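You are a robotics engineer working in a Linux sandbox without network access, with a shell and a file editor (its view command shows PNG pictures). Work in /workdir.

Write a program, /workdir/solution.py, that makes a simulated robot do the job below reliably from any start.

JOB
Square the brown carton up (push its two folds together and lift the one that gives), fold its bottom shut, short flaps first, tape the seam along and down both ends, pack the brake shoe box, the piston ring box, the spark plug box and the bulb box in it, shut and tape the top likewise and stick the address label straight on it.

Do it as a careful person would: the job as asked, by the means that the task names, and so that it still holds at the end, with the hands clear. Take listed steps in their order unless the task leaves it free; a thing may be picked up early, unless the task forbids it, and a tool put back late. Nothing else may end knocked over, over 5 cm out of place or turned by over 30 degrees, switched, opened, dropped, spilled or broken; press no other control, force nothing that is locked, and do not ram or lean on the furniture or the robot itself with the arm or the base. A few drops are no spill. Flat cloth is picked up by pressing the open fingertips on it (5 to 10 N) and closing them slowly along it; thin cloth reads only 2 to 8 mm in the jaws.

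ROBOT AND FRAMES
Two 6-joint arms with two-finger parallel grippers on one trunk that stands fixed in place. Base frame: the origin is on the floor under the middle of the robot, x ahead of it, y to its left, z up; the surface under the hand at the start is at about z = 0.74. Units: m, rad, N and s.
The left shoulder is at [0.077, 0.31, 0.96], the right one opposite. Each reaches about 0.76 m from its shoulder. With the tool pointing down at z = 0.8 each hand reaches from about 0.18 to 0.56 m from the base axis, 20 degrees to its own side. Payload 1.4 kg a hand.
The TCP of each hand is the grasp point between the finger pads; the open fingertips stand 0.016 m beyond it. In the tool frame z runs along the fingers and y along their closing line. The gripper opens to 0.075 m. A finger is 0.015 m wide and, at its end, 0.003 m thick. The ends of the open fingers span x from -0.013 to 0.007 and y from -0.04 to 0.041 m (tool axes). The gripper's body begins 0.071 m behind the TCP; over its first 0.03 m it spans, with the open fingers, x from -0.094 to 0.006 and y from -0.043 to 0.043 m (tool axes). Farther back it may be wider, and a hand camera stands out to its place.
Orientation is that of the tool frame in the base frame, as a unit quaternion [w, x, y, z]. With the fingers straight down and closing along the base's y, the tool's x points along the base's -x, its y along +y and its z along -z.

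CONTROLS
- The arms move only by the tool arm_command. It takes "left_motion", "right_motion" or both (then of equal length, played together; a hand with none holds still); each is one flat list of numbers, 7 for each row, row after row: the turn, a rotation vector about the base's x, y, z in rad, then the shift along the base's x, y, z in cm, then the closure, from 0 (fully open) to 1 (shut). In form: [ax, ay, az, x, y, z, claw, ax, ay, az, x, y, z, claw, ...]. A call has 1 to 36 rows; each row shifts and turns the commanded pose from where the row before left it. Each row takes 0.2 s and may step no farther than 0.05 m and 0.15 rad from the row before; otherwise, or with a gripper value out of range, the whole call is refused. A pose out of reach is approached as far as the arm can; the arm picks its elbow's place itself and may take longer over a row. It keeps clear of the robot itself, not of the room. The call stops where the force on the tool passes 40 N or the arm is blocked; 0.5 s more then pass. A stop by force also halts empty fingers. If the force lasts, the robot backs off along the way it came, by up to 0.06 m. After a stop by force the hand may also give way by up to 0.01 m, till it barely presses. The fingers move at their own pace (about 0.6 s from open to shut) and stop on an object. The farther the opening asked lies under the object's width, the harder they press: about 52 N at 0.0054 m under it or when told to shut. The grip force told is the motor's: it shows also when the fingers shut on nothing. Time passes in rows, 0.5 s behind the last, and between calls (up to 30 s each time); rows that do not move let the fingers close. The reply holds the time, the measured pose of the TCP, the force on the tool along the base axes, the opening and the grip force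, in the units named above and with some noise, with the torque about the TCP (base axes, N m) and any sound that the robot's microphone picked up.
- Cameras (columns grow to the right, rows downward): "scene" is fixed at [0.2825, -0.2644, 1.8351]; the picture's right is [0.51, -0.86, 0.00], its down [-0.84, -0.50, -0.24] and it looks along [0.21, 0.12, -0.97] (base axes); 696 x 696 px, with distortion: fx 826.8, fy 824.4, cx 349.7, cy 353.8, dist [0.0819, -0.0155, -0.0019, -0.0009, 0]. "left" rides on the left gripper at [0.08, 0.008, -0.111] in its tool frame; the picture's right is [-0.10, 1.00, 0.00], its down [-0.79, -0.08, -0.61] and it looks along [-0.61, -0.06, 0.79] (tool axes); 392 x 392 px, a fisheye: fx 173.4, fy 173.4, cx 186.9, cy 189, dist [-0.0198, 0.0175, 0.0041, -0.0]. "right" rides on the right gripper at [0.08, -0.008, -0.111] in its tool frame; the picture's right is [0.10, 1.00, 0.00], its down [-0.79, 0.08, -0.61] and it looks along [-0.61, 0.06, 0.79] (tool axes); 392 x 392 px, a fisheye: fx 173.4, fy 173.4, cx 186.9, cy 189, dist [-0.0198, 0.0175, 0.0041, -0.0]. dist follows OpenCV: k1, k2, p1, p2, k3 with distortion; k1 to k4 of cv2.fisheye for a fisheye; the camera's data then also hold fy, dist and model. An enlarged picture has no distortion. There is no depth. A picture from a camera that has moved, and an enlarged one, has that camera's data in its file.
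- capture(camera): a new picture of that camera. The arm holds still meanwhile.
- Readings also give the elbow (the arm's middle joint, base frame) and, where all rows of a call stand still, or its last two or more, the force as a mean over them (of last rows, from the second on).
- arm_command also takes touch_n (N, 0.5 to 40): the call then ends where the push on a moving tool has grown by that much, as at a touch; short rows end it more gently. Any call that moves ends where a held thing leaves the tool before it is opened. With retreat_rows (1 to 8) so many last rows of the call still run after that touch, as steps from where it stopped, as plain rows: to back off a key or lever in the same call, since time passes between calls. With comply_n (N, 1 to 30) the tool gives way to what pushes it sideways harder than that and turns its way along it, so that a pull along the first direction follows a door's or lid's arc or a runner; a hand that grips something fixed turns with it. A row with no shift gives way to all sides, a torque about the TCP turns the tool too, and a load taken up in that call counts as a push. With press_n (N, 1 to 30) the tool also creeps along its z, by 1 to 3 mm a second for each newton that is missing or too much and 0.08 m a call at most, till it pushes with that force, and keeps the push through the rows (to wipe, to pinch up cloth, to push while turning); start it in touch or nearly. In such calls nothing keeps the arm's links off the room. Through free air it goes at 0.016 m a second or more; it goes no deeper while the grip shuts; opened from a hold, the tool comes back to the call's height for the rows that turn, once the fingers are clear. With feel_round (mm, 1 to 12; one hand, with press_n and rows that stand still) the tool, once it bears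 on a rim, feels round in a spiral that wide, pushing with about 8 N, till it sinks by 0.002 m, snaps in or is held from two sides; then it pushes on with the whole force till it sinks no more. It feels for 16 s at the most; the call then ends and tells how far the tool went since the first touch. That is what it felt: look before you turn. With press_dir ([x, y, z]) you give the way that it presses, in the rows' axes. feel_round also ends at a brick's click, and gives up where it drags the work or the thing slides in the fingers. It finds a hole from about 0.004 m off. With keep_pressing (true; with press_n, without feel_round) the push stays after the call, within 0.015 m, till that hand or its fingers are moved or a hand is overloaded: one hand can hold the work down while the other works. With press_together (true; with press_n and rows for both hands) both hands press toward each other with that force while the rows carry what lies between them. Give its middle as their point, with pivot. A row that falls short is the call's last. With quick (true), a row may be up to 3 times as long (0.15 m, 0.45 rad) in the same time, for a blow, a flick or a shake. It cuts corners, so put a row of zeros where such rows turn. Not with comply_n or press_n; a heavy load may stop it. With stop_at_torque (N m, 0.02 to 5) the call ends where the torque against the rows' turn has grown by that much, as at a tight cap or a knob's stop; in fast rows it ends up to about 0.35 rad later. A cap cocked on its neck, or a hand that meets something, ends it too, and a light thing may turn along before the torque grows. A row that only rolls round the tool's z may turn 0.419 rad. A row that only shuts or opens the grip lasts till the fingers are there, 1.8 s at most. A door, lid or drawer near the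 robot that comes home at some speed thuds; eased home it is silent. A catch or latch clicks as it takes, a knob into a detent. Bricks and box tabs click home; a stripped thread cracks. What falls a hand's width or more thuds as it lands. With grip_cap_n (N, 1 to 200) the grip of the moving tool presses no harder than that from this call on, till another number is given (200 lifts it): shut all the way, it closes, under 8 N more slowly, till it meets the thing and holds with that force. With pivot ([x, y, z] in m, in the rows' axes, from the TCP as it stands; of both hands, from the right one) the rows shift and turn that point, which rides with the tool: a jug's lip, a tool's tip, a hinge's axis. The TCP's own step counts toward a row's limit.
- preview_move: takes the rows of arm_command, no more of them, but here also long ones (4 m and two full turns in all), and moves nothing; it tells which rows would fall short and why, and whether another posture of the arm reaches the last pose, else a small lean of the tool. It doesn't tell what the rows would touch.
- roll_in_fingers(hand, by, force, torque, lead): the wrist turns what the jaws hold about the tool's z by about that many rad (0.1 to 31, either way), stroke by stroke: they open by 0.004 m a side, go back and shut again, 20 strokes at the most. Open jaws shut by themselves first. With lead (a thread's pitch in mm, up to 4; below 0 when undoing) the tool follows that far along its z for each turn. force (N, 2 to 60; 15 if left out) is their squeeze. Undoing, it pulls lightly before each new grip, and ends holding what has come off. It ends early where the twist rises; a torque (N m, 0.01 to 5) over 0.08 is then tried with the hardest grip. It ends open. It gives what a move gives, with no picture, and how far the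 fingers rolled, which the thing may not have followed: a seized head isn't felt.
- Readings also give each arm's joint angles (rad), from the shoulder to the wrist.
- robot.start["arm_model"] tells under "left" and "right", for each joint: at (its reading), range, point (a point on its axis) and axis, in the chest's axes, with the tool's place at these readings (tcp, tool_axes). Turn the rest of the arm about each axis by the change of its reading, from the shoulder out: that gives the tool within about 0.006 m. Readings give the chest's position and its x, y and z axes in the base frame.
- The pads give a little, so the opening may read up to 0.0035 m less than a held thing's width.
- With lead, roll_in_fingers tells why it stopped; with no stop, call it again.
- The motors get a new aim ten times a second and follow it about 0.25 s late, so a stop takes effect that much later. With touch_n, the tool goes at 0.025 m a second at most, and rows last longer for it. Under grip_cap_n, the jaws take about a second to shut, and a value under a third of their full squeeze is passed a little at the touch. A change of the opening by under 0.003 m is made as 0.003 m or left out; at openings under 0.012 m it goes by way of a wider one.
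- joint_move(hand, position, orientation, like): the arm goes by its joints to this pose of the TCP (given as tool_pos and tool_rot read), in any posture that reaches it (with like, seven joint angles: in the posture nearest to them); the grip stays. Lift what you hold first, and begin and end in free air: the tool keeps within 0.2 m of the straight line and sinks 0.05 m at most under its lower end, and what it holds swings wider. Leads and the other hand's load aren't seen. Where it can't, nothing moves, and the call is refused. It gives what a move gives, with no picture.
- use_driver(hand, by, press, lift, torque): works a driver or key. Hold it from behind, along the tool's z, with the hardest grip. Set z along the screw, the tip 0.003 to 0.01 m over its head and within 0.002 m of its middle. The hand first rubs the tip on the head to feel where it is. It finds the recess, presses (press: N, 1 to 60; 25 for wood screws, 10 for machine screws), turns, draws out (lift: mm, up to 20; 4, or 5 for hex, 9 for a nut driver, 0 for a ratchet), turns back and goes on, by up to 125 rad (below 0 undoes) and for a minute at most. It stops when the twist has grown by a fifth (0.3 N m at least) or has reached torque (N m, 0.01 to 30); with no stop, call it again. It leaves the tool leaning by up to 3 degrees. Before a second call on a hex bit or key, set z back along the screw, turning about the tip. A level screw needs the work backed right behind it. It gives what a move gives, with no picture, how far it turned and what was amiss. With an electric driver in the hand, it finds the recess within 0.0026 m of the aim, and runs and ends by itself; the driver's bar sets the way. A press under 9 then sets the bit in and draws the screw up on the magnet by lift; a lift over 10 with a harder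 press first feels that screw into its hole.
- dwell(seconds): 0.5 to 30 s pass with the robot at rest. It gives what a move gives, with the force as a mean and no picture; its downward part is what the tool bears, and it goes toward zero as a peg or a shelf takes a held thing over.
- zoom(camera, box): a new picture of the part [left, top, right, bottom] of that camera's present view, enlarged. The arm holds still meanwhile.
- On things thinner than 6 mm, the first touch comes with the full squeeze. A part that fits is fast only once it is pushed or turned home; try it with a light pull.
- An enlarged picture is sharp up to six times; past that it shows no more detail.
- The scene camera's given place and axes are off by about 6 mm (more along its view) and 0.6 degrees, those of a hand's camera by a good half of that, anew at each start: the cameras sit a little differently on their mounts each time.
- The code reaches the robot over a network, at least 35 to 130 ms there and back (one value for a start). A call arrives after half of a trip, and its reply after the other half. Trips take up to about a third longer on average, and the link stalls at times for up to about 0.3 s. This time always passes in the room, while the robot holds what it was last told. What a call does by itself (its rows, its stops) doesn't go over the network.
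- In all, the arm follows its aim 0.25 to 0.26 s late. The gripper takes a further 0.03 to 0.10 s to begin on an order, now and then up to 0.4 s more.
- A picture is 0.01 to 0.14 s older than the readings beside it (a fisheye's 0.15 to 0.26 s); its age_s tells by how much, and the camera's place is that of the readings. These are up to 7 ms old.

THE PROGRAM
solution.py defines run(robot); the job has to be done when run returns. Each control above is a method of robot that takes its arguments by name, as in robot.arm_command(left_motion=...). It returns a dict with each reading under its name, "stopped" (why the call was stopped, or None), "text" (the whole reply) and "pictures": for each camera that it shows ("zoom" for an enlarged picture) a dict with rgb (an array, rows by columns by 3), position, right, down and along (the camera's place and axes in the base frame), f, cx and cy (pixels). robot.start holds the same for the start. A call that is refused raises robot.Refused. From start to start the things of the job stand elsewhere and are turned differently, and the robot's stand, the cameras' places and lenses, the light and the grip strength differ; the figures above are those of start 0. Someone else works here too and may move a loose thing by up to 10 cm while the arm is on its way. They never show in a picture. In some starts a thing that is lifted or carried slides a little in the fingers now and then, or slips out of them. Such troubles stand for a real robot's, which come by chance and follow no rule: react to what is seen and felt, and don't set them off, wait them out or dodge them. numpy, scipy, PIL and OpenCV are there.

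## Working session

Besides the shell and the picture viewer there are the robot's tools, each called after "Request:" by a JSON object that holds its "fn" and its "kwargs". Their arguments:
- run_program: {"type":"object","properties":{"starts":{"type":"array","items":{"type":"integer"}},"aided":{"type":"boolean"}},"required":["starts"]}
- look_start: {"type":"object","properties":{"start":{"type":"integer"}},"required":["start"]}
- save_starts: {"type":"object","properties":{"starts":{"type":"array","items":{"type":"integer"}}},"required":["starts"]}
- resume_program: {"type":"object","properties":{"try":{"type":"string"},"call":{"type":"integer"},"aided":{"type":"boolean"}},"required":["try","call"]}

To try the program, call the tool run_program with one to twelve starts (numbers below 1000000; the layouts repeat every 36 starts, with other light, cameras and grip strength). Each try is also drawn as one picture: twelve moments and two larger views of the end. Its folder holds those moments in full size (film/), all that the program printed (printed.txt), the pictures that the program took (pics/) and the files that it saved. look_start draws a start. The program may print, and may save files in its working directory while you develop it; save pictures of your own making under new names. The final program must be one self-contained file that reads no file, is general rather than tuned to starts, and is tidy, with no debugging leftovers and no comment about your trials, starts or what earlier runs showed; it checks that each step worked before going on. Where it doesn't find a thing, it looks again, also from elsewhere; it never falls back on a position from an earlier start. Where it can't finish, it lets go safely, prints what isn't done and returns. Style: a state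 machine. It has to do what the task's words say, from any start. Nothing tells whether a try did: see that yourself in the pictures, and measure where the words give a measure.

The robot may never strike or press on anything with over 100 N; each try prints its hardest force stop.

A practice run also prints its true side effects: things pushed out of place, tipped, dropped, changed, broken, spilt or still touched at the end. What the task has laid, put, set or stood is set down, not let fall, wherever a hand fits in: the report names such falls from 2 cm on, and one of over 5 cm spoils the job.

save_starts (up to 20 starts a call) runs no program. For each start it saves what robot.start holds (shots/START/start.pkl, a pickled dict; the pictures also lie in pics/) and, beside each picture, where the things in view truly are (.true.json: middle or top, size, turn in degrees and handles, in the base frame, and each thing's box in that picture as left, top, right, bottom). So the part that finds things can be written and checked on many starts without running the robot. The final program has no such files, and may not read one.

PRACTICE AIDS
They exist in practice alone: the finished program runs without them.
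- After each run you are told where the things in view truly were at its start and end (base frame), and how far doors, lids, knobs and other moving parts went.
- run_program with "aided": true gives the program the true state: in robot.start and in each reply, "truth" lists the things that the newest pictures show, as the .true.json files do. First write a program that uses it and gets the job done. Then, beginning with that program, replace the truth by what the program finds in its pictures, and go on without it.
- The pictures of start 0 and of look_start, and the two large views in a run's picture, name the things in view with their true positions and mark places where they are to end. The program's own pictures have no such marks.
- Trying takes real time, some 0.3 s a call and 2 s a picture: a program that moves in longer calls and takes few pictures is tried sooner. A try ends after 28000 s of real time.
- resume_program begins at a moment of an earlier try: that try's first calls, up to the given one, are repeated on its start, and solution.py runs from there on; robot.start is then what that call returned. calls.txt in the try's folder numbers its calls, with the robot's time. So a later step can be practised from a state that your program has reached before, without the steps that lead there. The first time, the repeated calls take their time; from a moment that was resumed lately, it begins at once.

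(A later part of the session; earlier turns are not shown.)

```bash
cd /workdir && cat plan.py
```

```text
from arm import *
from itertools import islice, product

# --------------------------------------------------------------------------
# The things
# --------------------------------------------------------------------------
LONG, SHORT, WALL = 0.24, 0.17, 0.1014      # the carton between its creases
CARD, FLAP = 0.0035, 0.086
FLAT, FOLD_HEIGHT = 4, 0.0094               # the most degrees of a flat carton, and where its raised fold then is
OUTSIDE = vec(SHORT + 2 * CARD, LONG + 2 * CARD, WALL + 2 * CARD)
UPRIGHT, UPSIDE_DOWN = TABLE + CARD + WALL, TABLE + FLAP + WALL     # heights of the upper creases
SIDES = ('left', 'right', 'near', 'far')
ITEMS = {'brake shoe box': vec(0.115, 0.055, 0.036), 'piston ring box': vec(0.058, 0.056, 0.020),
         'spark plug box': vec(0.085, 0.026, 0.024), 'bulb box': vec(0.075, 0.040, 0.038)}
LABEL, FEEDER = vec(0.114, 0.076, 0.0), vec(0.118, 0.12, 0.075)
LABEL_FREE = 0.098                          # of its length stands out of the pinch
GUN = vec(0.307, 0.125, 0.058)              # lying on its side, x from the handle to the roller
HANDLE, ROLLER = vec(-0.056, -0.0175, -0.002), vec(0.142, -0.052, 0.0)
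HUB = vec(0.037, 0.008, 0.025)
HANDLE_SECTION, ROLLER_RADIUS, HUB_RADIUS, ROLL_RADIUS = (0.023, 0.032), 0.012, 0.037, 0.055


class Tube:
    """The carton lying on a long wall, flat or opened; f runs through it, away from the robot."""

    def __init__(self, xy, yaw, angle, shut=False):
        self.c, self.yaw, self.angle = vec(xy[0], xy[1], TABLE), yaw, angle
        self.shut = shut              # at its far end
        self.f, self.a, _ = rot(Z, yaw).T

    def moved(self, xy, yaw):
        return Tube(xy, yaw, self.angle, self.shut)

    def bent(self, angle):
        """At another angle, with its middle where it was."""
        return Tube(self.c + SHORT / 2 * (cos(angle) - cos(self.angle)) * self.a, self.yaw, angle, self.shut)

    def stop(self):
        """The fold that stays on the table."""
        return self.c + (LONG / 2 + 0.001) * self.a

    def fold(self, angle, length=SHORT + 0.004):
        """The fold that rises."""
        return self.c - LONG / 2 * self.a + length * (sin(angle) * Z - cos(angle) * self.a)

    def blocks(self):
        rising = self.fold(self.angle, SHORT + CARD * sin(self.angle))
        folds = [self.stop(), self.fold(0, 0), rising, rising + LONG * self.a]
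        cut = FLAP * self.shut
        walls = [Block((p + q) / 2 + CARD / 2 * Z - cut / 2 * self.f, (WALL + 2 * flap - cut, CARD, norm(q - p)),
                       frame(q - p, self.f))
                 for p, q, flap in zip(folds, folds[1:] + folds[:1], (FLAP, FLAP - 0.004) * 2)]
        bottom = Block(np.mean(folds, axis=0) + WALL / 2 * self.f, (CARD, LONG, SHORT), rot(Z, self.yaw))
        return walls + [bottom] * self.shut


class Box:
    """The carton standing; f is its forward axis, a runs along the seam to the left."""

    def __init__(self, xy, yaw, rim, angle=None):
        self.c, self.yaw, self.rim = vec(xy[0], xy[1], rim), yaw, rim
        self.R = rot(Z, yaw)
        self.f, self.a, _ = self.R.T
        self.angle = dict(angle or dict.fromkeys(SIDES, 0.0))     # of the upper flaps, inward

    def moved(self, xy, yaw):
        return Box(xy, yaw, self.rim, self.angle)

    def out(self, side):
        return {'left': self.a, 'right': -self.a, 'near': -self.f, 'far': self.f}[side]

    def crease(self, side):
        if side in ('near', 'far'):
            return self.c + SHORT / 2 * self.out(side)
        return self.c + LONG / 2 * self.out(side) - 0.004 * Z

    def axes(self, side, angle):
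        """The way a flap runs from its crease, and its outward normal."""
        out = self.out(side)
        return cos(angle) * Z - sin(angle) * out, cos(angle) * out + sin(angle) * Z

    def on(self, side, angle, reach, off=0.0):
        along, normal = self.axes(side, angle)
        return self.crease(side) + reach * along + (CARD + off) * normal

    def blocks(self):
        blocks = []
        for side, angle in self.angle.items():
            out, crease = self.out(side), self.crease(side)
            across, width = np.cross(Z, out), LONG if side in ('near', 'far') else SHORT
            along, normal = self.axes(side, angle)
            height = crease[2] - TABLE
            blocks += [Block(crease + CARD / 2 * out - height / 2 * Z, (CARD, width, height),
                             np.column_stack([out, across, Z])),
                       Block(self.on(side, angle, FLAP / 2, -CARD / 2), (CARD, width, FLAP),
                             np.column_stack([normal, across, along]))]
        return blocks + [Block(self.c - WALL * Z, (SHORT, LONG, CARD), self.R)] * (self.rim < UPSIDE_DOWN)


def lying(xy, yaw, size, under=TABLE):
    return Block(vec(xy[0], xy[1], under + size[2] / 2), size, rot(Z, yaw))


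# --------------------------------------------------------------------------
# How the hands go about each step
# --------------------------------------------------------------------------
def resting(hand):
    """Places for an idle hand, farther and farther out of the way."""
    return [Aim(vec(x, y * hand.side, 1.0), tool(azimuth * hand.side, tilt), hand.aim.grip) for x, y, azimuth, tilt
            in ((0.22, 0.5, 50, 30), (0.13, 0.57, 75, 30), (0.06, 0.7, 90, 50), (-0.12, 0.66, 116, 50))]


def postures(hand, middle, blocks, seed):
    """Poses as unlike as can be from which the hand's camera sees a point, in a handy order."""
    ways = np.random.default_rng(seed).uniform((0.28, -0.1, 0.88, -90, 0, -100), (0.56, 0.3, 1.0, 90, 65, 100), (2500, 6))
    p, R = ways[:, :3] * (1, hand.side, 1), np.array([tool(*way[3:]) for way in ways])
    q, sight = hand.solve(p, R), middle - p + 0.11 * R[..., 2]
    seen = (sight * (R @ (-0.3, 0, 0.95))).sum(1) > 0.9 * np.linalg.norm(sight, axis=1)
    q = q[seen & (scores(hand, p, R) > 0.9) & (hand.gaps(q, blocks, 0.075) > 0.04)]
    chosen, order = [q[0]], [hand.q]
    while len(chosen) < 9:
        chosen.append(q[np.argmax(np.linalg.norm(q[:, None] - chosen, axis=-1).min(1))])
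    while chosen:
        order.append(chosen.pop(np.argmin([norm(angles - order[-1]) for angles in chosen])))
    return [hand.aim_at(angles, OPEN) for angles in order[1:]]


def slanted(toward, forward, x):
    """Fingers down, leaning by (direction, degrees) two ways."""
    return frame(-Z + sum(np.tan(np.radians(lean)) * way for way, lean in (toward, forward)), x)


def from_side(side, lean, flip=1):
    """Fingers down, leaning in from a side; the camera is on that side unless flipped."""
    return frame(-cos(lean) * Z - sin(lean) * side, flip * (cos(lean) * side - sin(lean) * Z))


def dragging(hand, tubes, blocks):
    """The aims by which a hand's fingertips take the flat carton with them through these poses."""
    ways = []
    for forward, tilt in product((-0.09, -0.035, 0.035), (10, 25, 40)):
        points = [tube.c + (0.14 * hand.side - 0.06) * tube.a + forward * tube.f + 0.012 * Z for tube in tubes]
        aims = [Aim(point, tool(bearing(point - hand.base), tilt), SHUT, push=-9 * Z) for point in points]
        ways.append((min(ease(hand, aims + [aims[0].by(0.04 * Z)], blocks), 0.9) - 2 * abs(forward) - tilt / 200, aims))
    return max(ways, key=lambda way: way[0])[1]


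def squeeze(tube, angle, force, leans):
    """The edges of two fingertips press the folds toward each other.

    A flat carton gives only if both bear at half the height of a fold, so the hands lean by as much
    as brings their leading edges there when their trailing edges stand on the table."""
    stop, fold = tube.stop(), tube.fold(angle)
    width = (FOLD_HEIGHT - 0.0075 * sin(11)) / sin(leans[1]) - 0.0055 if leans[1] else 0.0
    return (Aim(stop + 0.003 * tube.a, slanted((-tube.a, leans[0]), (tube.f, 6), -tube.f), SHUT,
                push=-0.88 * force * tube.a - (2 + force / 7) * Z),
            Aim(fold + (CARD if tube.angle < FLAT else -0.002) * Z, slanted((tube.a, leans[1]), (tube.f, 11), -tube.f),
                closure(width), force * unit(stop - fold) - 1.5 * Z * (angle < FLAT), TIP + (width / 2 + 0.003) * Y))


def beside_folds(tube, leans):
    return [aim.by(0.02 * side * tube.a + 0.06 * Z) for aim, side in zip(squeeze(tube, tube.angle, 0, leans), (1, -1))]


def bend(tube, angle, sideways, down):
    """The back of the right hand's finger bears on the risen fold."""
    lean = np.interp(angle, (60, 90, 115), (0, -24, -46))
    corner = tube.fold(angle) - 0.003 * (sin(angle) * tube.a + cos(angle) * Z)
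    return Aim(corner, slanted((tube.a, lean), (tube.f, 11), -tube.f), SHUT, sideways * tube.a - down * Z,
               vec(-0.002, 0.0045, 0.005))


def roll_up(tube, box, far_end, slant, along):
    """The left hand holds the near upper flap of a lying carton and rolls it over its far edge."""
    half = OUTSIDE[0] / 2
    edge, crease = vec(far_end, 0, -half), vec(-WALL / 2, 0, half - CARD / 2)
    held = vec(0.016 - FLAP, along, 0)
    grip = frame(heading(-slant), -heading(-slant - 90))
    first, last = tube.c + far_end * tube.f, box.c * (1, 1, 0) + TABLE * Z - half * box.f
    aims, late = [], far_end < FLAP
    for pitch, share, lift, lead in ((0, 0, 0, 0), (10, 0.1, 4, 8), (22, 0.5, 8, 10), (34, 0.9, 6, 12), (45, 1, 0, 12),
                                     (57, 1, -4, 10), (70, 1, -4, 2), (80, 1, -2, -4), (90, 1, 0, -8)):
        share = min(1, pitch / 70) if late else share
        R = rot(Z, tube.yaw + share * (box.yaw - tube.yaw)) @ rot(Y, pitch)
        flap = R @ rot(Y, lead)
        point = first + share * (last - first) + lift / 1000 * Z + R @ (crease - edge) + flap @ held
        aims.append(Aim(point, flap @ rot(Y, 12 * (pitch == 0)) @ grip, SHUT, at=ZERO))
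    return aims


def spring(side, angle):
    """The moment with which a crease resists."""
    return (0.15 + 0.25 * np.radians(angle)) * (1.4 if side in ('near', 'far') else 1)


def push_flap(box, side, angle, R, width, reach=0.064, share=1.0, at=TIP):
    return Aim(box.on(side, angle, reach, 0.003), R, closure(width), at=at,
               push=-share * spring(side, angle) / reach * box.axes(side, angle)[1])


def fold_short(box, side, angle):
    """The left hand's open fingertips keep the carton from turning; the right hand's are shut."""
    def planned(*values):
        return np.interp(angle, (0, 30, 60, 90, 120), values)

    share = planned(1, 1, 0.9, 0.7, 0.6)
    if side == 'left':
        return push_flap(box, side, angle, from_side(box.a, planned(52, 48, 42, 33, 26)), 0.06, share=share)
    R = (rot(box.a, -planned(38, 36, 30, 18, 15)) @ from_side(-box.a, planned(45, 43, 38, 22, 12))
         @ rot(Z, planned(35, 40, 45, 38, 20)))
    return push_flap(box, side, angle, R, 0.0, share=share)


def pinch(box, side, angle, aside=0.1, slant=63, reach=0.05, flip=1):
    """A hand holds a long flap; unless told otherwise, from the left by its left end."""
    along = box.axes(side, angle)[0]
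    return Aim(box.on(side, angle, reach, -CARD / 2) + aside * box.a,
               frame(-cos(slant) * along - sin(slant) * box.a, flip * (cos(slant) * box.a - sin(slant) * along)),
               closure(0.04), at=ZERO)


def towing(hands, box, xy, turn, blocks):
    """The hand that can best draw the open carton to a place or half way there, its aims, and where the carton gets to."""
    choices = []
    for share, hand, side in product((1, 0.5), hands, ('near', 'far')):
        boxes = [box.moved(box.c[:2] + k * (xy - box.c[:2]), box.yaw + k * turn) for k in np.linspace(0, share, 4)]
        own = 2 * SIDES.index(side) + 1
        for aside, slant, flip in product((0, 0.05, 0.1), (10, 30, 48, 63), (1, -1)):
            aims = [pinch(there, side, box.angle[side], hand.side * aside, hand.side * slant, 0.064, flip) for there in boxes]
            merit = min(ease(hand, [aims[i], aims[i].by(-0.05 * aims[i].R[:, 2])],
                             blocks + boxes[i].blocks()[:own] + boxes[i].blocks()[own + 1:]) for i in (0, -1))
            choices.append((min(merit, 0.5) + 0.3 * share - aside + merit / 50, hand, aims, boxes[-1]))
    merit, *choice = max(choices, key=lambda choice: choice[0])
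    if merit < 0.15:
        raise Trouble('the carton is out of reach')
    return choice


def bar(box):
    """The slope of the right hand's fingers lies across both short flaps."""
    return Aim(box.c + 0.012 * box.a + 0.035 * box.f - 0.003 * Z, rot(Z, -5) @ from_side(-box.a, 44, -1), SHUT,
               at=vec(-0.045, 0, -0.018))


def shove_near(box, angle):
    return push_flap(box, 'near', angle, from_side(-box.f, 35), 0.05, 0.06, 0.6).by(-0.03 * box.a)


def hook_far(box, angle):
    """The left hand's outer finger draws the far flap down; while the crease is stiff, it leans on the flap's very edge."""
    def planned(*values):
        return np.interp(angle, (0, 12, 22, 32, 45, 60, 70), values)

    width = planned(0.075, 0.063, 0.053, 0.045, 0.045, 0.045, 0.045)
    R = rot(box.a, -planned(12, 20, 27, 30, 18, 7, 0)) @ from_side(box.a, planned(46, 48, 50, 52, 50, 45, 41))
    aim = push_flap(box, 'far', angle, R, width, planned(0.063, 0.063, 0.064, 0.063, 0.055, 0.046, 0.046),
                    planned(1, 1, 1, 1, 0.9, 0.8, 0.8), vec(-0.002, width / 2, 0.016))
    return aim.by(0.078 * box.a - 0.002 * box.axes('far', angle)[1], push=aim.push - planned(0, 1, 3, 3, 1, 0, 0) * Z)


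def hold_seam(box):
    """The left hand has a fingertip on each long flap."""
    return Aim(box.c + 0.072 * box.a + (CARD + 0.002) * Z, from_side(box.a, 37), closure(0.052), push=-16 * Z)


def gun_grip(lean, aside, flip):
    """The tool's axes in the gun's."""
    return rot(X, aside) @ frame(sin(lean) * X - cos(lean) * Z, flip * X)


TAPE_GRIP = gun_grip(18, -5, 1)
CARRY_GRIPS = [gun_grip(lean, aside, -1) for lean, aside in ((10, 0), (20, 0), (30, 0), (30, -10), (40, -10))]
GUN_REST = lying(vec(0.37, -0.53, 0) - rot(Z, 42) @ HANDLE, 42, GUN)
GUN_POSES = ((0, 0, 0.029), (-90, -21, 0.049), (180, 0, 0.029), (90, -7, 0.047))    # roll, pitch and height at rest
GUN_LET_GO = {-90: (-35, -12, 0.055), 180: (-100, -18, 0.054), 90: (35, -8, 0.048)}  # from where it sinks into the next one
GUN_BALLS = ((vec(0.037, 0.008, 0), 0.058), (ROLLER, 0.025), (vec(0.1, -0.03, 0), 0.03), (vec(-0.13, -0.018, 0), 0.016))


def gun_at(xy, yaw, pose):
    roll, pitch, height = pose
    return Block(vec(xy[0], xy[1], TABLE + height), GUN, rot(Z, yaw) @ rot(Y, pitch) @ rot(X, roll))


def reel(gun, radius=ROLL_RADIUS, low=-HUB[2], high=HUB[2]):
    """The roll of tape, or another disc on its axis, as a star of blocks."""
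    return [Block(gun.centre + gun.R @ (*HUB[:2], (low + high) / 2), (2 * radius * cos(11.25), 2 * radius * sin(11.25), high - low),
                  gun.R @ rot(Z, angle)) for angle in np.arange(0, 180, 22.5)]


def roll_of(gun):
    return min((pose[0] for pose in GUN_POSES), key=lambda roll: norm(rot(X, roll)[2] - gun.R[2]))


def on_handle(gun, grip):
    return Aim(gun.centre + gun.R @ HANDLE, gun.R @ grip, closure(0.06), at=ZERO)


def roller(box, along, height, lean, push=ZERO):
    """The gun's roller is at a place on the line of the seam, the height counted from the lid."""
    x, y = -cos(48 - lean) * box.a - sin(48 - lean) * Z, cos(48 - lean) * Z - sin(48 - lean) * box.a
    return Aim(box.c + along * box.a + (CARD + height) * Z, np.column_stack([x, y, np.cross(x, y)]) @ TAPE_GRIP,
               SHUT, push, TAPE_GRIP.T @ (ROLLER - HANDLE))


def straddle(hand, boxes, corner, blocks):
    """The ways in which the open fingers can straddle an upright edge of the carton in each of its poses."""
    choices = []
    for flip, lean in product((1, -1), (0, 10, 20, 30)):
        aims = []
        for box in boxes:
            out, edge = unit(box.R @ corner), box.R @ (corner * OUTSIDE / 2)
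            point = box.c + edge - 0.022 * out + (CARD - 0.024) * Z
            slope, across = np.tan(np.radians(lean)) * unit((point - hand.base) * (1, 1, 0)), np.cross(Z, out)
            aims.append(Aim(point, frame(slope - 0.5 * across * (slope @ across) - Z, flip * out), closure(0.06),
                            push=-3.5 * unit(edge)))
        merit = min(ease(hand, [aims[i], aims[i].by(0.04 * Z - 0.02 * unit(aims[i].push))], blocks + [
            Block(boxes[i].c - 0.06 * Z, (SHORT - 0.03, LONG - 0.03, 0.1), boxes[i].R)]) for i in (0, -1))
        choices.append((min(merit, ease(hand, aims), 0.8) - lean / 150, aims, np.array([hand.angles(aim) for aim in aims])))
    return choices


def turning(hands, box, xy, turn, blocks):
    """The aims by which both hands carry two opposite corners through as much of a turn as they can."""
    choices = []
    for step, side in product({min(abs(turn), most) for most in (85, 70, 55, 40, 25, 14)}, (1, -1)):
        there = xy if step == abs(turn) else vec(min(xy[0], 0.425), -0.11)
        boxes = [box.moved(box.c[:2] + k * (there - box.c[:2]), box.yaw + k * step * np.sign(turn))
                 for k in np.linspace(0, 1, 5)]
        corner = vec(side, 1, 0)
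        corner *= np.sign(boxes[2].R @ (corner * OUTSIDE) @ heading(125))
        merit, left, right = max(
            ((min(one[0], two[0], hands[0].apart(one[2], two[2]).min() / 0.06 - 0.7) + (one[0] + two[0]) / 50, one[1], two[1])
             for one, two in product(*(straddle(hand, boxes, hand.side * corner, blocks) for hand in hands))),
            key=lambda choice: choice[0])
        choices.append((min(merit, 0.3) + 0.02 * merit + (step + 30 * (step == abs(turn))) / 1000,
                        merit, left, right, boxes[-1]))
    return max(choices, key=lambda choice: choice[0])[1:]


def tipping(hand, box, forward):
    """A hand has a pad on an end wall and its other finger on the near wall while the carton tips forward."""
    out, inset, rise, height = hand.side * box.a, 0.04, 0.025, 0.127
    first = box.c * (1, 1, 0) + (inset - OUTSIDE[0] / 2) * box.f
    last = box.c * (1, 1, 0) + forward * box.f
    aims = []
    for share in np.linspace(0, 1, 7):
        tipped = rot(box.a, 90 * share)
        lever = tipped @ ((inset - OUTSIDE[0]) * box.f + height * Z)
        y = tipped @ unit(np.sqrt(0.075 ** 2 - inset ** 2 - rise ** 2) * out + inset * box.f - rise * Z)
        pitch = 50 + 36 * share
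        z = cos(pitch) * box.f - sin(pitch) * Z
        z = unit(z - out * (z @ y) / (out @ y))
        point = first + share * (last - first) + (TABLE + lever[2] + 0.004 * sin(180 * share)) * Z
        aims.append(Aim(point + OUTSIDE[1] / 2 * out - 0.0375 * y, frame(z, hand.side * np.cross(y, z)), OPEN))
    return aims


SKEWS = (0, 8, -8, 18, -18, 28, -28, 40, -40, 50, -50)      # that the jaws take out as they close


class Grasp:
    """A way to hold an item from above, told in axes that lie level with x along the jaws' slot."""

    def __init__(self, item, quarter, skew, tilt, lean, along):
        self.size = item.size[[1, 0, 2]] if quarter % 2 else item.size
        length, self.width, height = self.size
        self.R = rot(X, lean) @ tool(0, tilt)
        self.grip = closure(self.width / cos(skew) + 0.028)
        lowest = 0.004 + opening(self.grip) / 2 * abs(sin(lean)) + 0.005 * sin(tilt)
        self.offset = vec(along * length, 0, max(lowest, height - 0.028) + 0.016 * cos(tilt))
        self.yaw = bearing(item.R[:, 0]) + 90 * quarter
        self.pick = self.at(item.centre, self.yaw, item.centre[2] - height / 2)
        self.pick.R = rot(Z, skew) @ self.pick.R
        self.fits = (self.width / cos(skew) + 0.015 * abs(sin(skew)) < 0.063
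                     and lowest + self.width / 2 * abs(sin(lean)) < height - 0.01)
        self.cost = abs(skew) / 80 + abs(lean) / 60 + abs(along) + (tilt / 70) ** 2

    def at(self, xy, yaw, under):
        """The hand's aim with the item standing at a place."""
        return Aim(vec(xy[0], xy[1], under) + rot(Z, yaw) @ self.offset, rot(Z, yaw) @ self.R, self.grip, at=ZERO)

    def balls(self):
        radius = norm(self.size[1:]) / 2
        return np.array([[*(self.R.T @ (vec(x, 0, self.size[2] / 2) - self.offset)), radius]
                         for x in vec(-0.4, 0, 0.4) * self.size[0]])


def grasps(hand, item, blocks, tilts, skews=SKEWS[:7], leans=(0,), alongs=(0,)):
    """The grasps that the hand can reach, the best first, each with its merit."""
    every = [Grasp(item, *way) for way in product(range(4), skews, tilts, leans, alongs)
             if item.size[1 - way[0] % 2] < 0.06]
    every = [grasp for grasp in every if grasp.fits]
    if not every:
        return []
    p, R = np.array([grasp.pick.point for grasp in every]), np.array([grasp.pick.R for grasp in every])
    width = opening(every[0].grip)
    merits = np.minimum(scores(hand, p, R, blocks, width, TABLE - 0.012), scores(hand, p + 0.07 * Z, R))
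    rated = [(min(merit, 0.7) - grasp.cost, grasp) for merit, grasp in zip(merits, every) if merit > 0.2]
    return sorted(rated, key=lambda pair: -pair[0])


def entry(grasp, box, along, row, under):
    """The way of a held item from above the flaps down into the carton."""
    low = grasp.at(box.c + along * box.a + row * box.f, box.yaw - 90, under).but(grip=SHUT)
    top = box.rim + FLAP - under
    return [low.by(up * Z - inward * row * box.f, R=rot(box.f, -raised) @ low.R)
            for up, inward, raised in ((top + 0.04, 0.7, 22), (top - 0.03, 0.7, 8), (top - 0.09, 0.6, 0), (0.045, 0, 0), (0, 0, 0))]


def label_grip(skew, flip):
    """The tool's axes in those of the label's pinched end."""
    return rot(Z, skew) @ frame(X, flip * Y)


def peeling(label, pitch, grip):
    """The left hand comes to the end of the label that stands out from the feeder, pinches it and lifts it."""
    way = label.R[:, 0]
    pinch = Aim(label.centre - (LABEL_FREE - LABEL[0] / 2) * way, label.R @ rot(Y, pitch) @ grip, closure(0.024))
    return [pinch.by(0.004 * Z - 0.035 * way), pinch] + [
        pinch.by(ahead * way + up * Z, grip=SHUT) for ahead, up in ((0.002, 0.02), (0.01, 0.045), (0.02, 0.11))]


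def label_place(box):
    """The label's place on the near half of the lid, with x to the right."""
    return Block(box.c - 0.042 * box.f + CARD * Z, LABEL, box.R @ rot(Z, -90))


def lay_label(place, grip):
    """The way down on which the label's free end lands first and the rest follows it, kept straight."""
    way = place.R[:, 0]
    return [Aim(place.centre + (LABEL[0] / 2 - np.sqrt(LABEL_FREE ** 2 - min(height, 0.045) ** 2)) * way + height * Z,
                place.R @ rot(Y, pitch) @ grip, SHUT) for height, pitch in
            ((0.08, 14), (0.065, 14), (0.045, 14), (0.03, 17), (0.015, 22), (0.005, 27))]


def hold_corner(box):
    """The left hand bears on the lid beside the label."""
    return Aim(box.c + 0.105 * box.a + 0.06 * box.f + (CARD + 0.002) * Z, from_side(box.a, 45), closure(0.02), push=-10 * Z)


def dab(place, along, across=0.0, push=ZERO):
    """The right hand's shut fingertips are on the label."""
    return Aim(place.centre + place.R @ (along, across, 0), place.R @ slanted((-X, 22), (Y, 10), -Y), SHUT, push)


def dabbing(place, along, across=0.0):
    aim = dab(place, along, across)
    return [aim.by(0.012 * Z), aim, aim.but(push=-7 * Z)]
```

```bash
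cd /workdir && cat eye.py
```

```text
from vis import *

# --------------------------------------------------------------------------
# Finding the things
# --------------------------------------------------------------------------
COLOURS = {**dict(zip(ITEMS, ('red', 'blue', 'yellow', 'green'))), 'label': 'white', 'carton': 'card'}
FLAW_SPREAD = np.r_[np.radians((0.8, 0.8, 0.8, 3, 2, 3)), [0.015] * 3, np.radians([0.3] * 3)]
MOUNT_SPREAD = np.r_[[0.006] * 3, np.radians([0.6] * 3)]
FINGER_HULL = np.array([(-0.015, -0.002, 0.019), (0.009, -0.002, 0.019), (0.009, 0.005, 0.019), (-0.015, 0.005, 0.019),
                        (0.009, -0.002, -0.071), (0.009, 0.03, -0.06), (-0.09, -0.002, -0.065), (-0.09, 0.03, -0.065)])
PALM_HULL = np.array(list(product((-0.09, 0.014), (-0.055, 0.055), (-0.062, -0.09, -0.12, -0.2))))
CAMERA_HULL = np.array(list(product((0.0, 0.105), (-0.03, 0.03), (-0.08, -0.15))))
SPOKES = np.array([unit(way) for way in product((-1, 0, 1), repeat=3) if any(way)])


def placed(thing, x):
    """A thing as it lies on the table, with another x, y and yaw."""
    if isinstance(thing, Block):
        return Block(vec(x[0], x[1], thing.centre[2]), thing.size, rot(Z, x[2]))
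    return thing.moved(x[:2], x[2])


def place_of(thing):
    return vec(*thing.centre[:2], bearing(thing.R[:, 0])) if isinstance(thing, Block) else vec(*thing.c[:2], thing.yaw)


def blocks_of(thing):
    return [thing] if isinstance(thing, Block) else thing.blocks()


def feeder(label):
    return lying(label.centre + 0.026 * label.R[:, 0], bearing(label.R[:, 0]), FEEDER)


def gun_parts(gun):
    """The red parts: the handle, and the hub of the roll as a star of strips."""
    hub = gun.centre + gun.R @ HUB
    return [Block(gun.centre + gun.R @ (-0.0935, HANDLE[1], 0), (0.12, HANDLE_SECTION[0], 0.028), gun.R)] + [
        Block(hub, (2 * HUB_RADIUS * cos(11.25), 2 * HUB_RADIUS * sin(11.25), 0), rot(Z, angle))
        for angle in np.arange(0, 180, 22.5)]


class Eye:
    """Finds things by their colours and outlines, with cameras whose true places it works out first."""

    def __init__(self, arms):
        self.arms = arms
        self.mounts = dict.fromkeys(('scene', 'left', 'right'), np.zeros(6))    # shift and turn, in the lens's axes
        self.scene = Lens(arms.robot.start['pictures']['scene'])
        self.edges = None             # the table's near and left edge

    # ---- pictures --------------------------------------------------------
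    @staticmethod
    def true_lens(told, mount, hand=None, chain=None, q=None):
        lens = told.moved(turned(told.R @ mount[3:]), told.position, told.R @ mount[:3])
        if hand:
            (p, R), (true_p, true_R) = hand.told.chain(q)[:2], chain.chain(q)[:2]
            lens = lens.moved(true_R @ R.T, p, true_p - p)
        return lens

    def view(self, hand=None, around=None):
        """A picture by a hand's camera or by the scene camera, this one enlarged around a point if given."""
        camera = hand.name if hand else 'scene'
        if hand:
            self.arms.wait(0.8)
        if around is None:
            picture = self.arms.read(self.arms.robot.capture(camera=camera))['pictures'][camera]
        else:
            half = min(340, 0.3 * self.scene.scale(around))
            middle = np.clip(self.scene.project(around), half, 695 - half)
            box = [int(edge) for edge in (*(middle - half), *(middle + half))]
            picture = self.arms.read(self.arms.robot.zoom(camera=camera, box=box))['pictures']['zoom']
        told = Lens(picture)
        view = View(picture['rgb'], self.true_lens(told, self.mounts[camera], hand, hand, hand and hand.q))
        view.taken = told, hand, hand and hand.q
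        for arm in self.arms.hands:
            self.blot(view, arm, arm is hand)
        return view

    @staticmethod
    def blot(view, hand, own):
        """Marks where an arm hides the room."""
        p, R, joints, _ = hand.chain(hand.q)
        hulls = [(FINGER_HULL + hand.width / 2 * Y) * (1, side, 1) for side in (1, -1)] + [PALM_HULL]
        hulls += [ball[:3] + ball[3] * SPOKES for ball in hand.carried] + [CAMERA_HULL] * (not own)
        hulls = [p + hull @ R.T for hull in hulls]
        if not own:
            links = np.vstack([joints[1:5], p + R @ (-0.044, 0, -0.166)])
            hulls += [np.vstack([a + 0.058 * SPOKES, b + 0.058 * SPOKES]) for a, b in zip(links, links[1:])]
        for hull in hulls:
            if own or ((hull - view.lens.position) @ view.lens.R[:, 2]).min() > 0:
                view.paint(view.hidden, hull)

    def hiding(self, hand, aim):
        """The share of the working area that an arm would hide from the scene camera."""
        points = np.array(list(product(np.arange(0.22, 0.72, 0.04), np.arange(-0.42, 0.36, 0.04), (TABLE, 0.95))))
        p, _, joints, _ = hand.chain(hand.angles(aim))
        links = np.vstack([joints[1:5], p])
        rays = points - self.scene.position
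        arm = np.linspace(links[:-1], links[1:], 5).reshape(-1, 1, 3) - self.scene.position
        return np.mean(np.linalg.norm(np.cross(arm, rays), axis=-1).min(0) < 0.07 * np.linalg.norm(rays, axis=1))

    @staticmethod
    def fit(view, model, colour, start, spread):
        """Brings a model's outline on to the one in the picture; it has to be near it already."""
        reach = np.clip(0.008 * view.lens.scale(model(start)[0].centre), 4, 9)
        x, (outline,) = adjust(lambda x: [(view, view.lens, model(x), colour, ())], start, spread,
                               (reach, 0.6 * reach, 3, 2.5))
        return x, outline

    # ---- the cameras' true places ------------------------------------------
    @staticmethod
    def sightings(view, lens, things, before):
        return [(view, lens, blocks_of(thing), COLOURS[name], before[name]) for name, thing in things.items()]

    def align(self, view, things, before):
        """The outlines of known things in a picture of a hand that may be some degrees off."""
        _, hand, q = view.taken
        pivot, marks = hand.chain(q)[0], []
        for name, thing in things.items():
            inside = [block.centre + (k * CORNERS * block.size) @ block.R.T for block in blocks_of(thing)
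                      for k in ((0.9, 0.6) if name == 'carton' else (0.5,))]
            marks.append((cv2.GaussianBlur(view.evidence(COLOURS[name]), (0, 0), 2), np.vstack(inside)))

        def lens(x):
            return view.lens.moved(turned(x[3:]), pivot, x[:3])

        def worth(x):
            return sum(sample(image, lens(x).project(points)).mean() for image, points in marks) - 12 * x @ x

        start = max((np.r_[ZERO, turn] for turn in product(np.radians(np.arange(-9, 10, 2.25)), repeat=3)), key=worth)
        return adjust(lambda x: self.sightings(view, lens(x), things, before), start, np.repeat((0.02, 0.1), 3), (10, 7, 4, 2.5))[1]

    def calibrate(self, views, things):
        """Fits the flaws of the arms, the mounts of the cameras and the things' places to all the pictures at once."""
        def in_front(view):
            solids = [things[name] for name in ITEMS if name in things] + [feeder(things[name]) for name in things if name == 'label']
            return {name: [solid for solid in solids if name == 'carton' or name != 'label'
                           and norm(solid.centre - view.lens.position) < norm(thing.centre - view.lens.position)]
                    for name, thing in things.items()}

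        used, outlines = [], []
        for view in views:
            before = in_front(view)
            found = (self.align(view, things, before) if view.taken[1]
                     else [Outline(*sighting, 3) for sighting in self.sightings(view, view.lens, things, before)])
            if sum(outline.met > 0.5 and len(outline.offsets) > 6 for outline in found) >= 2:
                used, outlines = used + [(view, before)], outlines + found
        if min(sum(view.taken[1] is hand for view, _ in used) for hand in self.arms.hands) < 5:
            raise Trouble('the hands see too little to find their true places')

        def split(x):
            return dict(zip(self.mounts, x[:18].reshape(3, 6))), dict(zip(self.arms.hands, x[18:42].reshape(2, 12)))

        def scene(x):
            (mounts, flaws), sightings = split(x), []
            chains = {hand: Chain(hand.side, flaws[hand]) for hand in flaws}
            moved = {name: placed(things[name], place) for name, place in zip(things, x[42:].reshape(-1, 3))}
            for view, before in used:
                told, hand, q = view.taken
                lens = self.true_lens(told, mounts[hand.name if hand else 'scene'], hand, chains.get(hand), q)
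                sightings += self.sightings(view, lens, moved, before)
            return sightings

        start = np.r_[np.zeros(42), np.ravel([place_of(thing) for thing in things.values()])]
        spread = np.r_[MOUNT_SPREAD, np.tile(0.55 * MOUNT_SPREAD, 2), np.tile(FLAW_SPREAD, 2), np.tile((0.05, 0.05, 10), len(things))]
        x, _ = adjust(scene, start, spread, (40, 8, 2), outlines)
        self.mounts, flaws = split(x)
        for hand in flaws:
            hand.amend(flaws[hand])
        self.report = x, [np.concatenate([o.errors(*s[1:3]) for o, s in zip(outlines, scene(x)) if s[0] is view]) for view, _ in used]

    # ---- things ----------------------------------------------------------
    def table(self, view):
        cells = np.uint8(view.map(view.mask('table'), TABLE, (0.17, -0.6), (1.0, 0.7)) > 0.5)
        cells = cv2.morphologyEx(cells, cv2.MORPH_OPEN, np.ones((7, 7), np.uint8))
        near = np.argmax(cells.sum(1) > 40)
        columns = cells[near:near + 150].sum(0)
        left = len(columns) - np.argmax(columns[::-1] > 0.4 * np.percentile(columns[400:475], 80))
        self.edges = max(0.2, 0.17 + CELL * near), -0.6 + CELL * left

    def region(self, right):
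        return vec(self.edges[0] - 0.05, right), vec(0.9, self.edges[1] + 0.03)

    def find(self, view, name, shapes, region):
        """The best fit of any of the shapes on any large patch of the thing's colour, or None."""
        colour, found = COLOURS[name], []
        for shape in shapes:
            patches = view.patches(colour, shape.centre[2] + shape.size[2] / 4, *region)
            for patch in [patch for patch in patches if 0.3 < patch.size[:2].prod() / shape.size[:2].prod() < 4][:2]:
                for turn in (0, 90):
                    x, worth = view.match(lambda x: [placed(shape, x)], colour, place_of(patch) + turn * Z, (0.004, 0.004, 8), 3)
                    block = placed(shape, x)
                    around = view.share([Block(block.centre, block.size + (0.08, 0.08, 0), block.R)], colour)
                    if view.share([block], colour) > max(0.55, 1.7 * around) and x[1] < self.edges[1]:
                        found.append((worth * (1 if shape is shapes[0] else 0.88), shape, x))
        if not found:
            return None
        _, shape, x = max(found, key=lambda entry: entry[0])
        x, outline = self.fit(view, lambda x: [placed(shape, x)], colour, x, vec(0.02, 0.02, 20))
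        return placed(shape, x) if outline.met > 0.55 else None

    def item(self, view, name, carton):
        """An item that lies on any of its faces, on the table or on the flat carton."""
        def lying_at(under):
            shapes = [lying(ZERO, 0, ITEMS[name][order], under) for order in ([0, 1, 2], [0, 2, 1], [1, 2, 0])]
            return self.find(view, name, shapes, self.region(-0.42))

        item = lying_at(TABLE)
        if item and isinstance(carton, Tube) and min(block.distance(item.centre) for block in carton.blocks()) < item.size[2] / 2:
            return lying_at(TABLE + 2 * CARD)
        return item

    def item_again(self, view, name, item):
        """An item near where it was, with its axes named as they were."""
        found = self.find(view, name, [item], (item.centre[:2] - 0.17, item.centre[:2] + 0.17))
        if not found:
            return item if view.share([item], COLOURS[name]) > 0.6 else None
        turn = wrap(place_of(found)[2] - place_of(item)[2], 90 if item.size[0] - item.size[1] < 0.004 else 180)
        return item.moved(found.centre, rot(Z, turn))

    @staticmethod
    def inside(view, name, box):
        """Whether an item shows in the open carton."""
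        hollow = Block(box.c - WALL / 2 * Z, (SHORT, LONG, WALL), box.R)
        return view.share([hollow], COLOURS[name]) > 0.01

    def label(self, view):
        """The label on its feeder, with x away from the robot."""
        label = self.find(view, 'label', [lying(ZERO, 0, LABEL, TABLE + FEEDER[2])], self.region(-0.2))
        return label and placed(label, vec(*label.centre[:2], wrap(place_of(label)[2], 180)))

    def label_near(self, view, label):
        """The label about where it is thought to be, in the hand or on the lid, or None."""
        def model(x):
            return [label.moved(label.centre + (*x[:2], 0), rot(Z, x[2]))]

        x, _ = view.match(model, 'white', ZERO, (0.008, 0.008, 8))
        x, outline = self.fit(view, model, 'white', x, vec(0.01, 0.01, 10))
        return model(x)[0] if outline.met > 0.4 and view.share(model(x), 'white') > 0.5 else None

    def leaflet(self, view, label):
        """A block round the leaflet, which stands across the back of the table."""
        for rim in view.rims('white', TABLE, (self.edges[0] + 0.3, -0.8), (self.edges[0] + 0.62, 0.3))[:1]:
            if label:
                rim = rim[~hides(Block(label.centre, LABEL + 0.03, label.R), view.lens.position, np.insert(rim, 2, TABLE, 1))]
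            if len(rim) > 300:
                hull = cv2.convexHull(rim)[:, 0]
                hull = np.insert(hull[hull[:, 0] < hull[:, 0].min() + 0.13], 2, 0.87, 1)
                ends = min(zip(hull, np.roll(hull, 1, 0)), key=lambda ends: 3 * (ends[0] + ends[1])[0] - abs(ends[0] - ends[1])[1])
                R = rot(Z, wrap(bearing(ends[0] - ends[1]) + 90, 180))
                foot = (hull - ends[0]) @ R
                low, high = np.sort(foot[foot[:, 0] < 0.03, 1])[[0, -1]]
                return Block(ends[0] + R @ (0.1, (low + high) / 2, 0), (0.2, high - low, 0.27), R)
        return None

    def carton_anywhere(self, view, *states):
        """The carton in one of these states, wherever it has got to."""
        for patch in view.patches('card', TABLE + 0.05, (self.edges[0] - 0.12, -0.62), (self.edges[0] + 0.44, 0.3))[:1]:
            return self.carton(view, *(state.moved(patch.centre, state.yaw + turn) for state in states for turn in (0, 40, -40)))
        return None

    def overview(self, view):
        """Whatever shows of the things as they lie at first."""
        self.table(view)
        carton = self.carton_anywhere(view, Tube(ZERO, 0, 2))
        things = {name: self.item(view, name, carton) for name in ITEMS}
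        label = self.label(view)
        things.update(label=label, carton=carton, leaflet=self.leaflet(view, label))
        return {name: thing for name, thing in things.items() if thing}

    def gun(self, view):
        found = []
        for patch in view.patches('red', TABLE + 0.04, (self.edges[0] - 0.1, -0.9), (0.8, -0.1))[:3]:
            hub = patch.size[1] > 0.045
            for turn in range(0, 360, 45 if hub else 180):
                yaw = place_of(patch)[2] + turn
                xy = patch.centre - rot(Z, yaw) @ (HUB if hub else (-0.0935, HANDLE[1], 0))
                found.append(view.match(lambda x: gun_parts(lying(x, x[2], GUN)), 'red', vec(*xy[:2], yaw), (0.008, 0.008, 8), 3))
        if not found:
            return None
        x = max(found, key=lambda entry: entry[1])[0]
        x, outline = self.fit(view, lambda x: gun_parts(lying(x, x[2], GUN)), 'red', x, vec(0.02, 0.02, 20))
        parts = gun_parts(lying(x, x[2], GUN))
        return lying(x, x[2], GUN) if min(view.share(parts[:1], 'red'), view.share(parts[1:], 'red')) > 0.6 else None

    def carton(self, view, *guesses):
        """The carton in whichever of the guessed states fits best, or None."""
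        def state(guess, x):
            return placed(guess, x).bent(x[3]) if len(x) > 3 else placed(guess, x)

        found = []
        for guess in guesses:
            free = isinstance(guess, Tube) and not guess.shut and guess.angle > 5
            for trial in [guess] + [guess.bent(angle) for angle in (2, 15, 30, 45, 60, 72, 110) if free]:
                x, worth = view.match(lambda x: placed(trial, x).blocks(), 'card', place_of(trial), (0.016, 0.016, 6))
                doubt = 0.01 * (trial is not guess) + 0.6 * min(norm(x[:2] - trial.c[:2]), 0.06)
                found.append((worth * (1 - doubt), placed(trial, x), x, free and trial.angle > 5))
        _, guess, x, free = max(found, key=lambda entry: entry[0])
        if isinstance(guess, Box):
            guess = self.flaps(view, guess)
        x = np.r_[x, guess.angle] if free else x
        x, outline = self.fit(view, lambda x: state(guess, x).blocks(), 'card', x, vec(0.01, 0.01, 5, 2)[:len(x)])
        carton = state(guess, x)
        self.quality = outline.met, view.share(carton.blocks(), 'card')
        if outline.met < 0.2 or view.share(carton.blocks(), 'card') < 0.55:
            return None
        return self.flaps(view, carton) if isinstance(carton, Box) else carton

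    @staticmethod
    def flaps(view, box):
        """The carton with its upper flaps at the angles where their free edges show."""
        light = cv2.GaussianBlur(np.log(view.rgb.sum(2)), (0, 0), 0.8)
        found = box.moved(box.c, box.yaw)
        for index, side in enumerate(SIDES):
            if box.angle[side] >= 90:
                continue
            across = np.cross(Z, box.out(side)) * (SHORT if index < 2 else LONG)
            angles = np.arange(-30, 100, 1.5)
            points = np.array([box.on(side, angle, FLAP, -CARD / 2) for angle in angles])[:, None]
            points = points + np.linspace(-0.42, 0.42, 25)[:, None] * across
            pixels = view.lens.project(points)
            step = unit((pixels[0, -1] - pixels[0, 0])[::-1] * (1, -1)) * 0.0025 * view.lens.scale(box.c)
            seen = sample(view.hidden, pixels, 0, 1) == 0
            for block in [block for i, block in enumerate(box.blocks()) if i != 2 * index + 1]:
                seen &= ~hides(block, view.lens.position, points + 0.004 * Z)
            contrast = np.minimum(abs(sample(light, pixels + step) - sample(light, pixels - step)), 0.4)
            worth = (contrast * seen).sum(1) / (seen.sum(1) + 4)
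            found.angle[side] = angles[np.argmax((worth + 0.02) * (1 + 2 * np.exp(-((angles - box.angle[side]) / 20) ** 2)))]
        return found

    @staticmethod
    def taped(view, box):
        """The shares of the seam's right half and of its left half that tape covers."""
        seam = box.c + CARD * Z + np.linspace(0, 0.112, 20)[:, None] * np.array([[-box.a], [box.a]])
        near, far, *bare = (sample(view.strength * view.mask('card'), view.lens.project(seam + aside * box.f))
                            for aside in (-0.006, 0.006, -0.065, 0.065))
        return (np.minimum(near, far) > max(0.52, 1.9 * np.median(bare))).mean(1)
```

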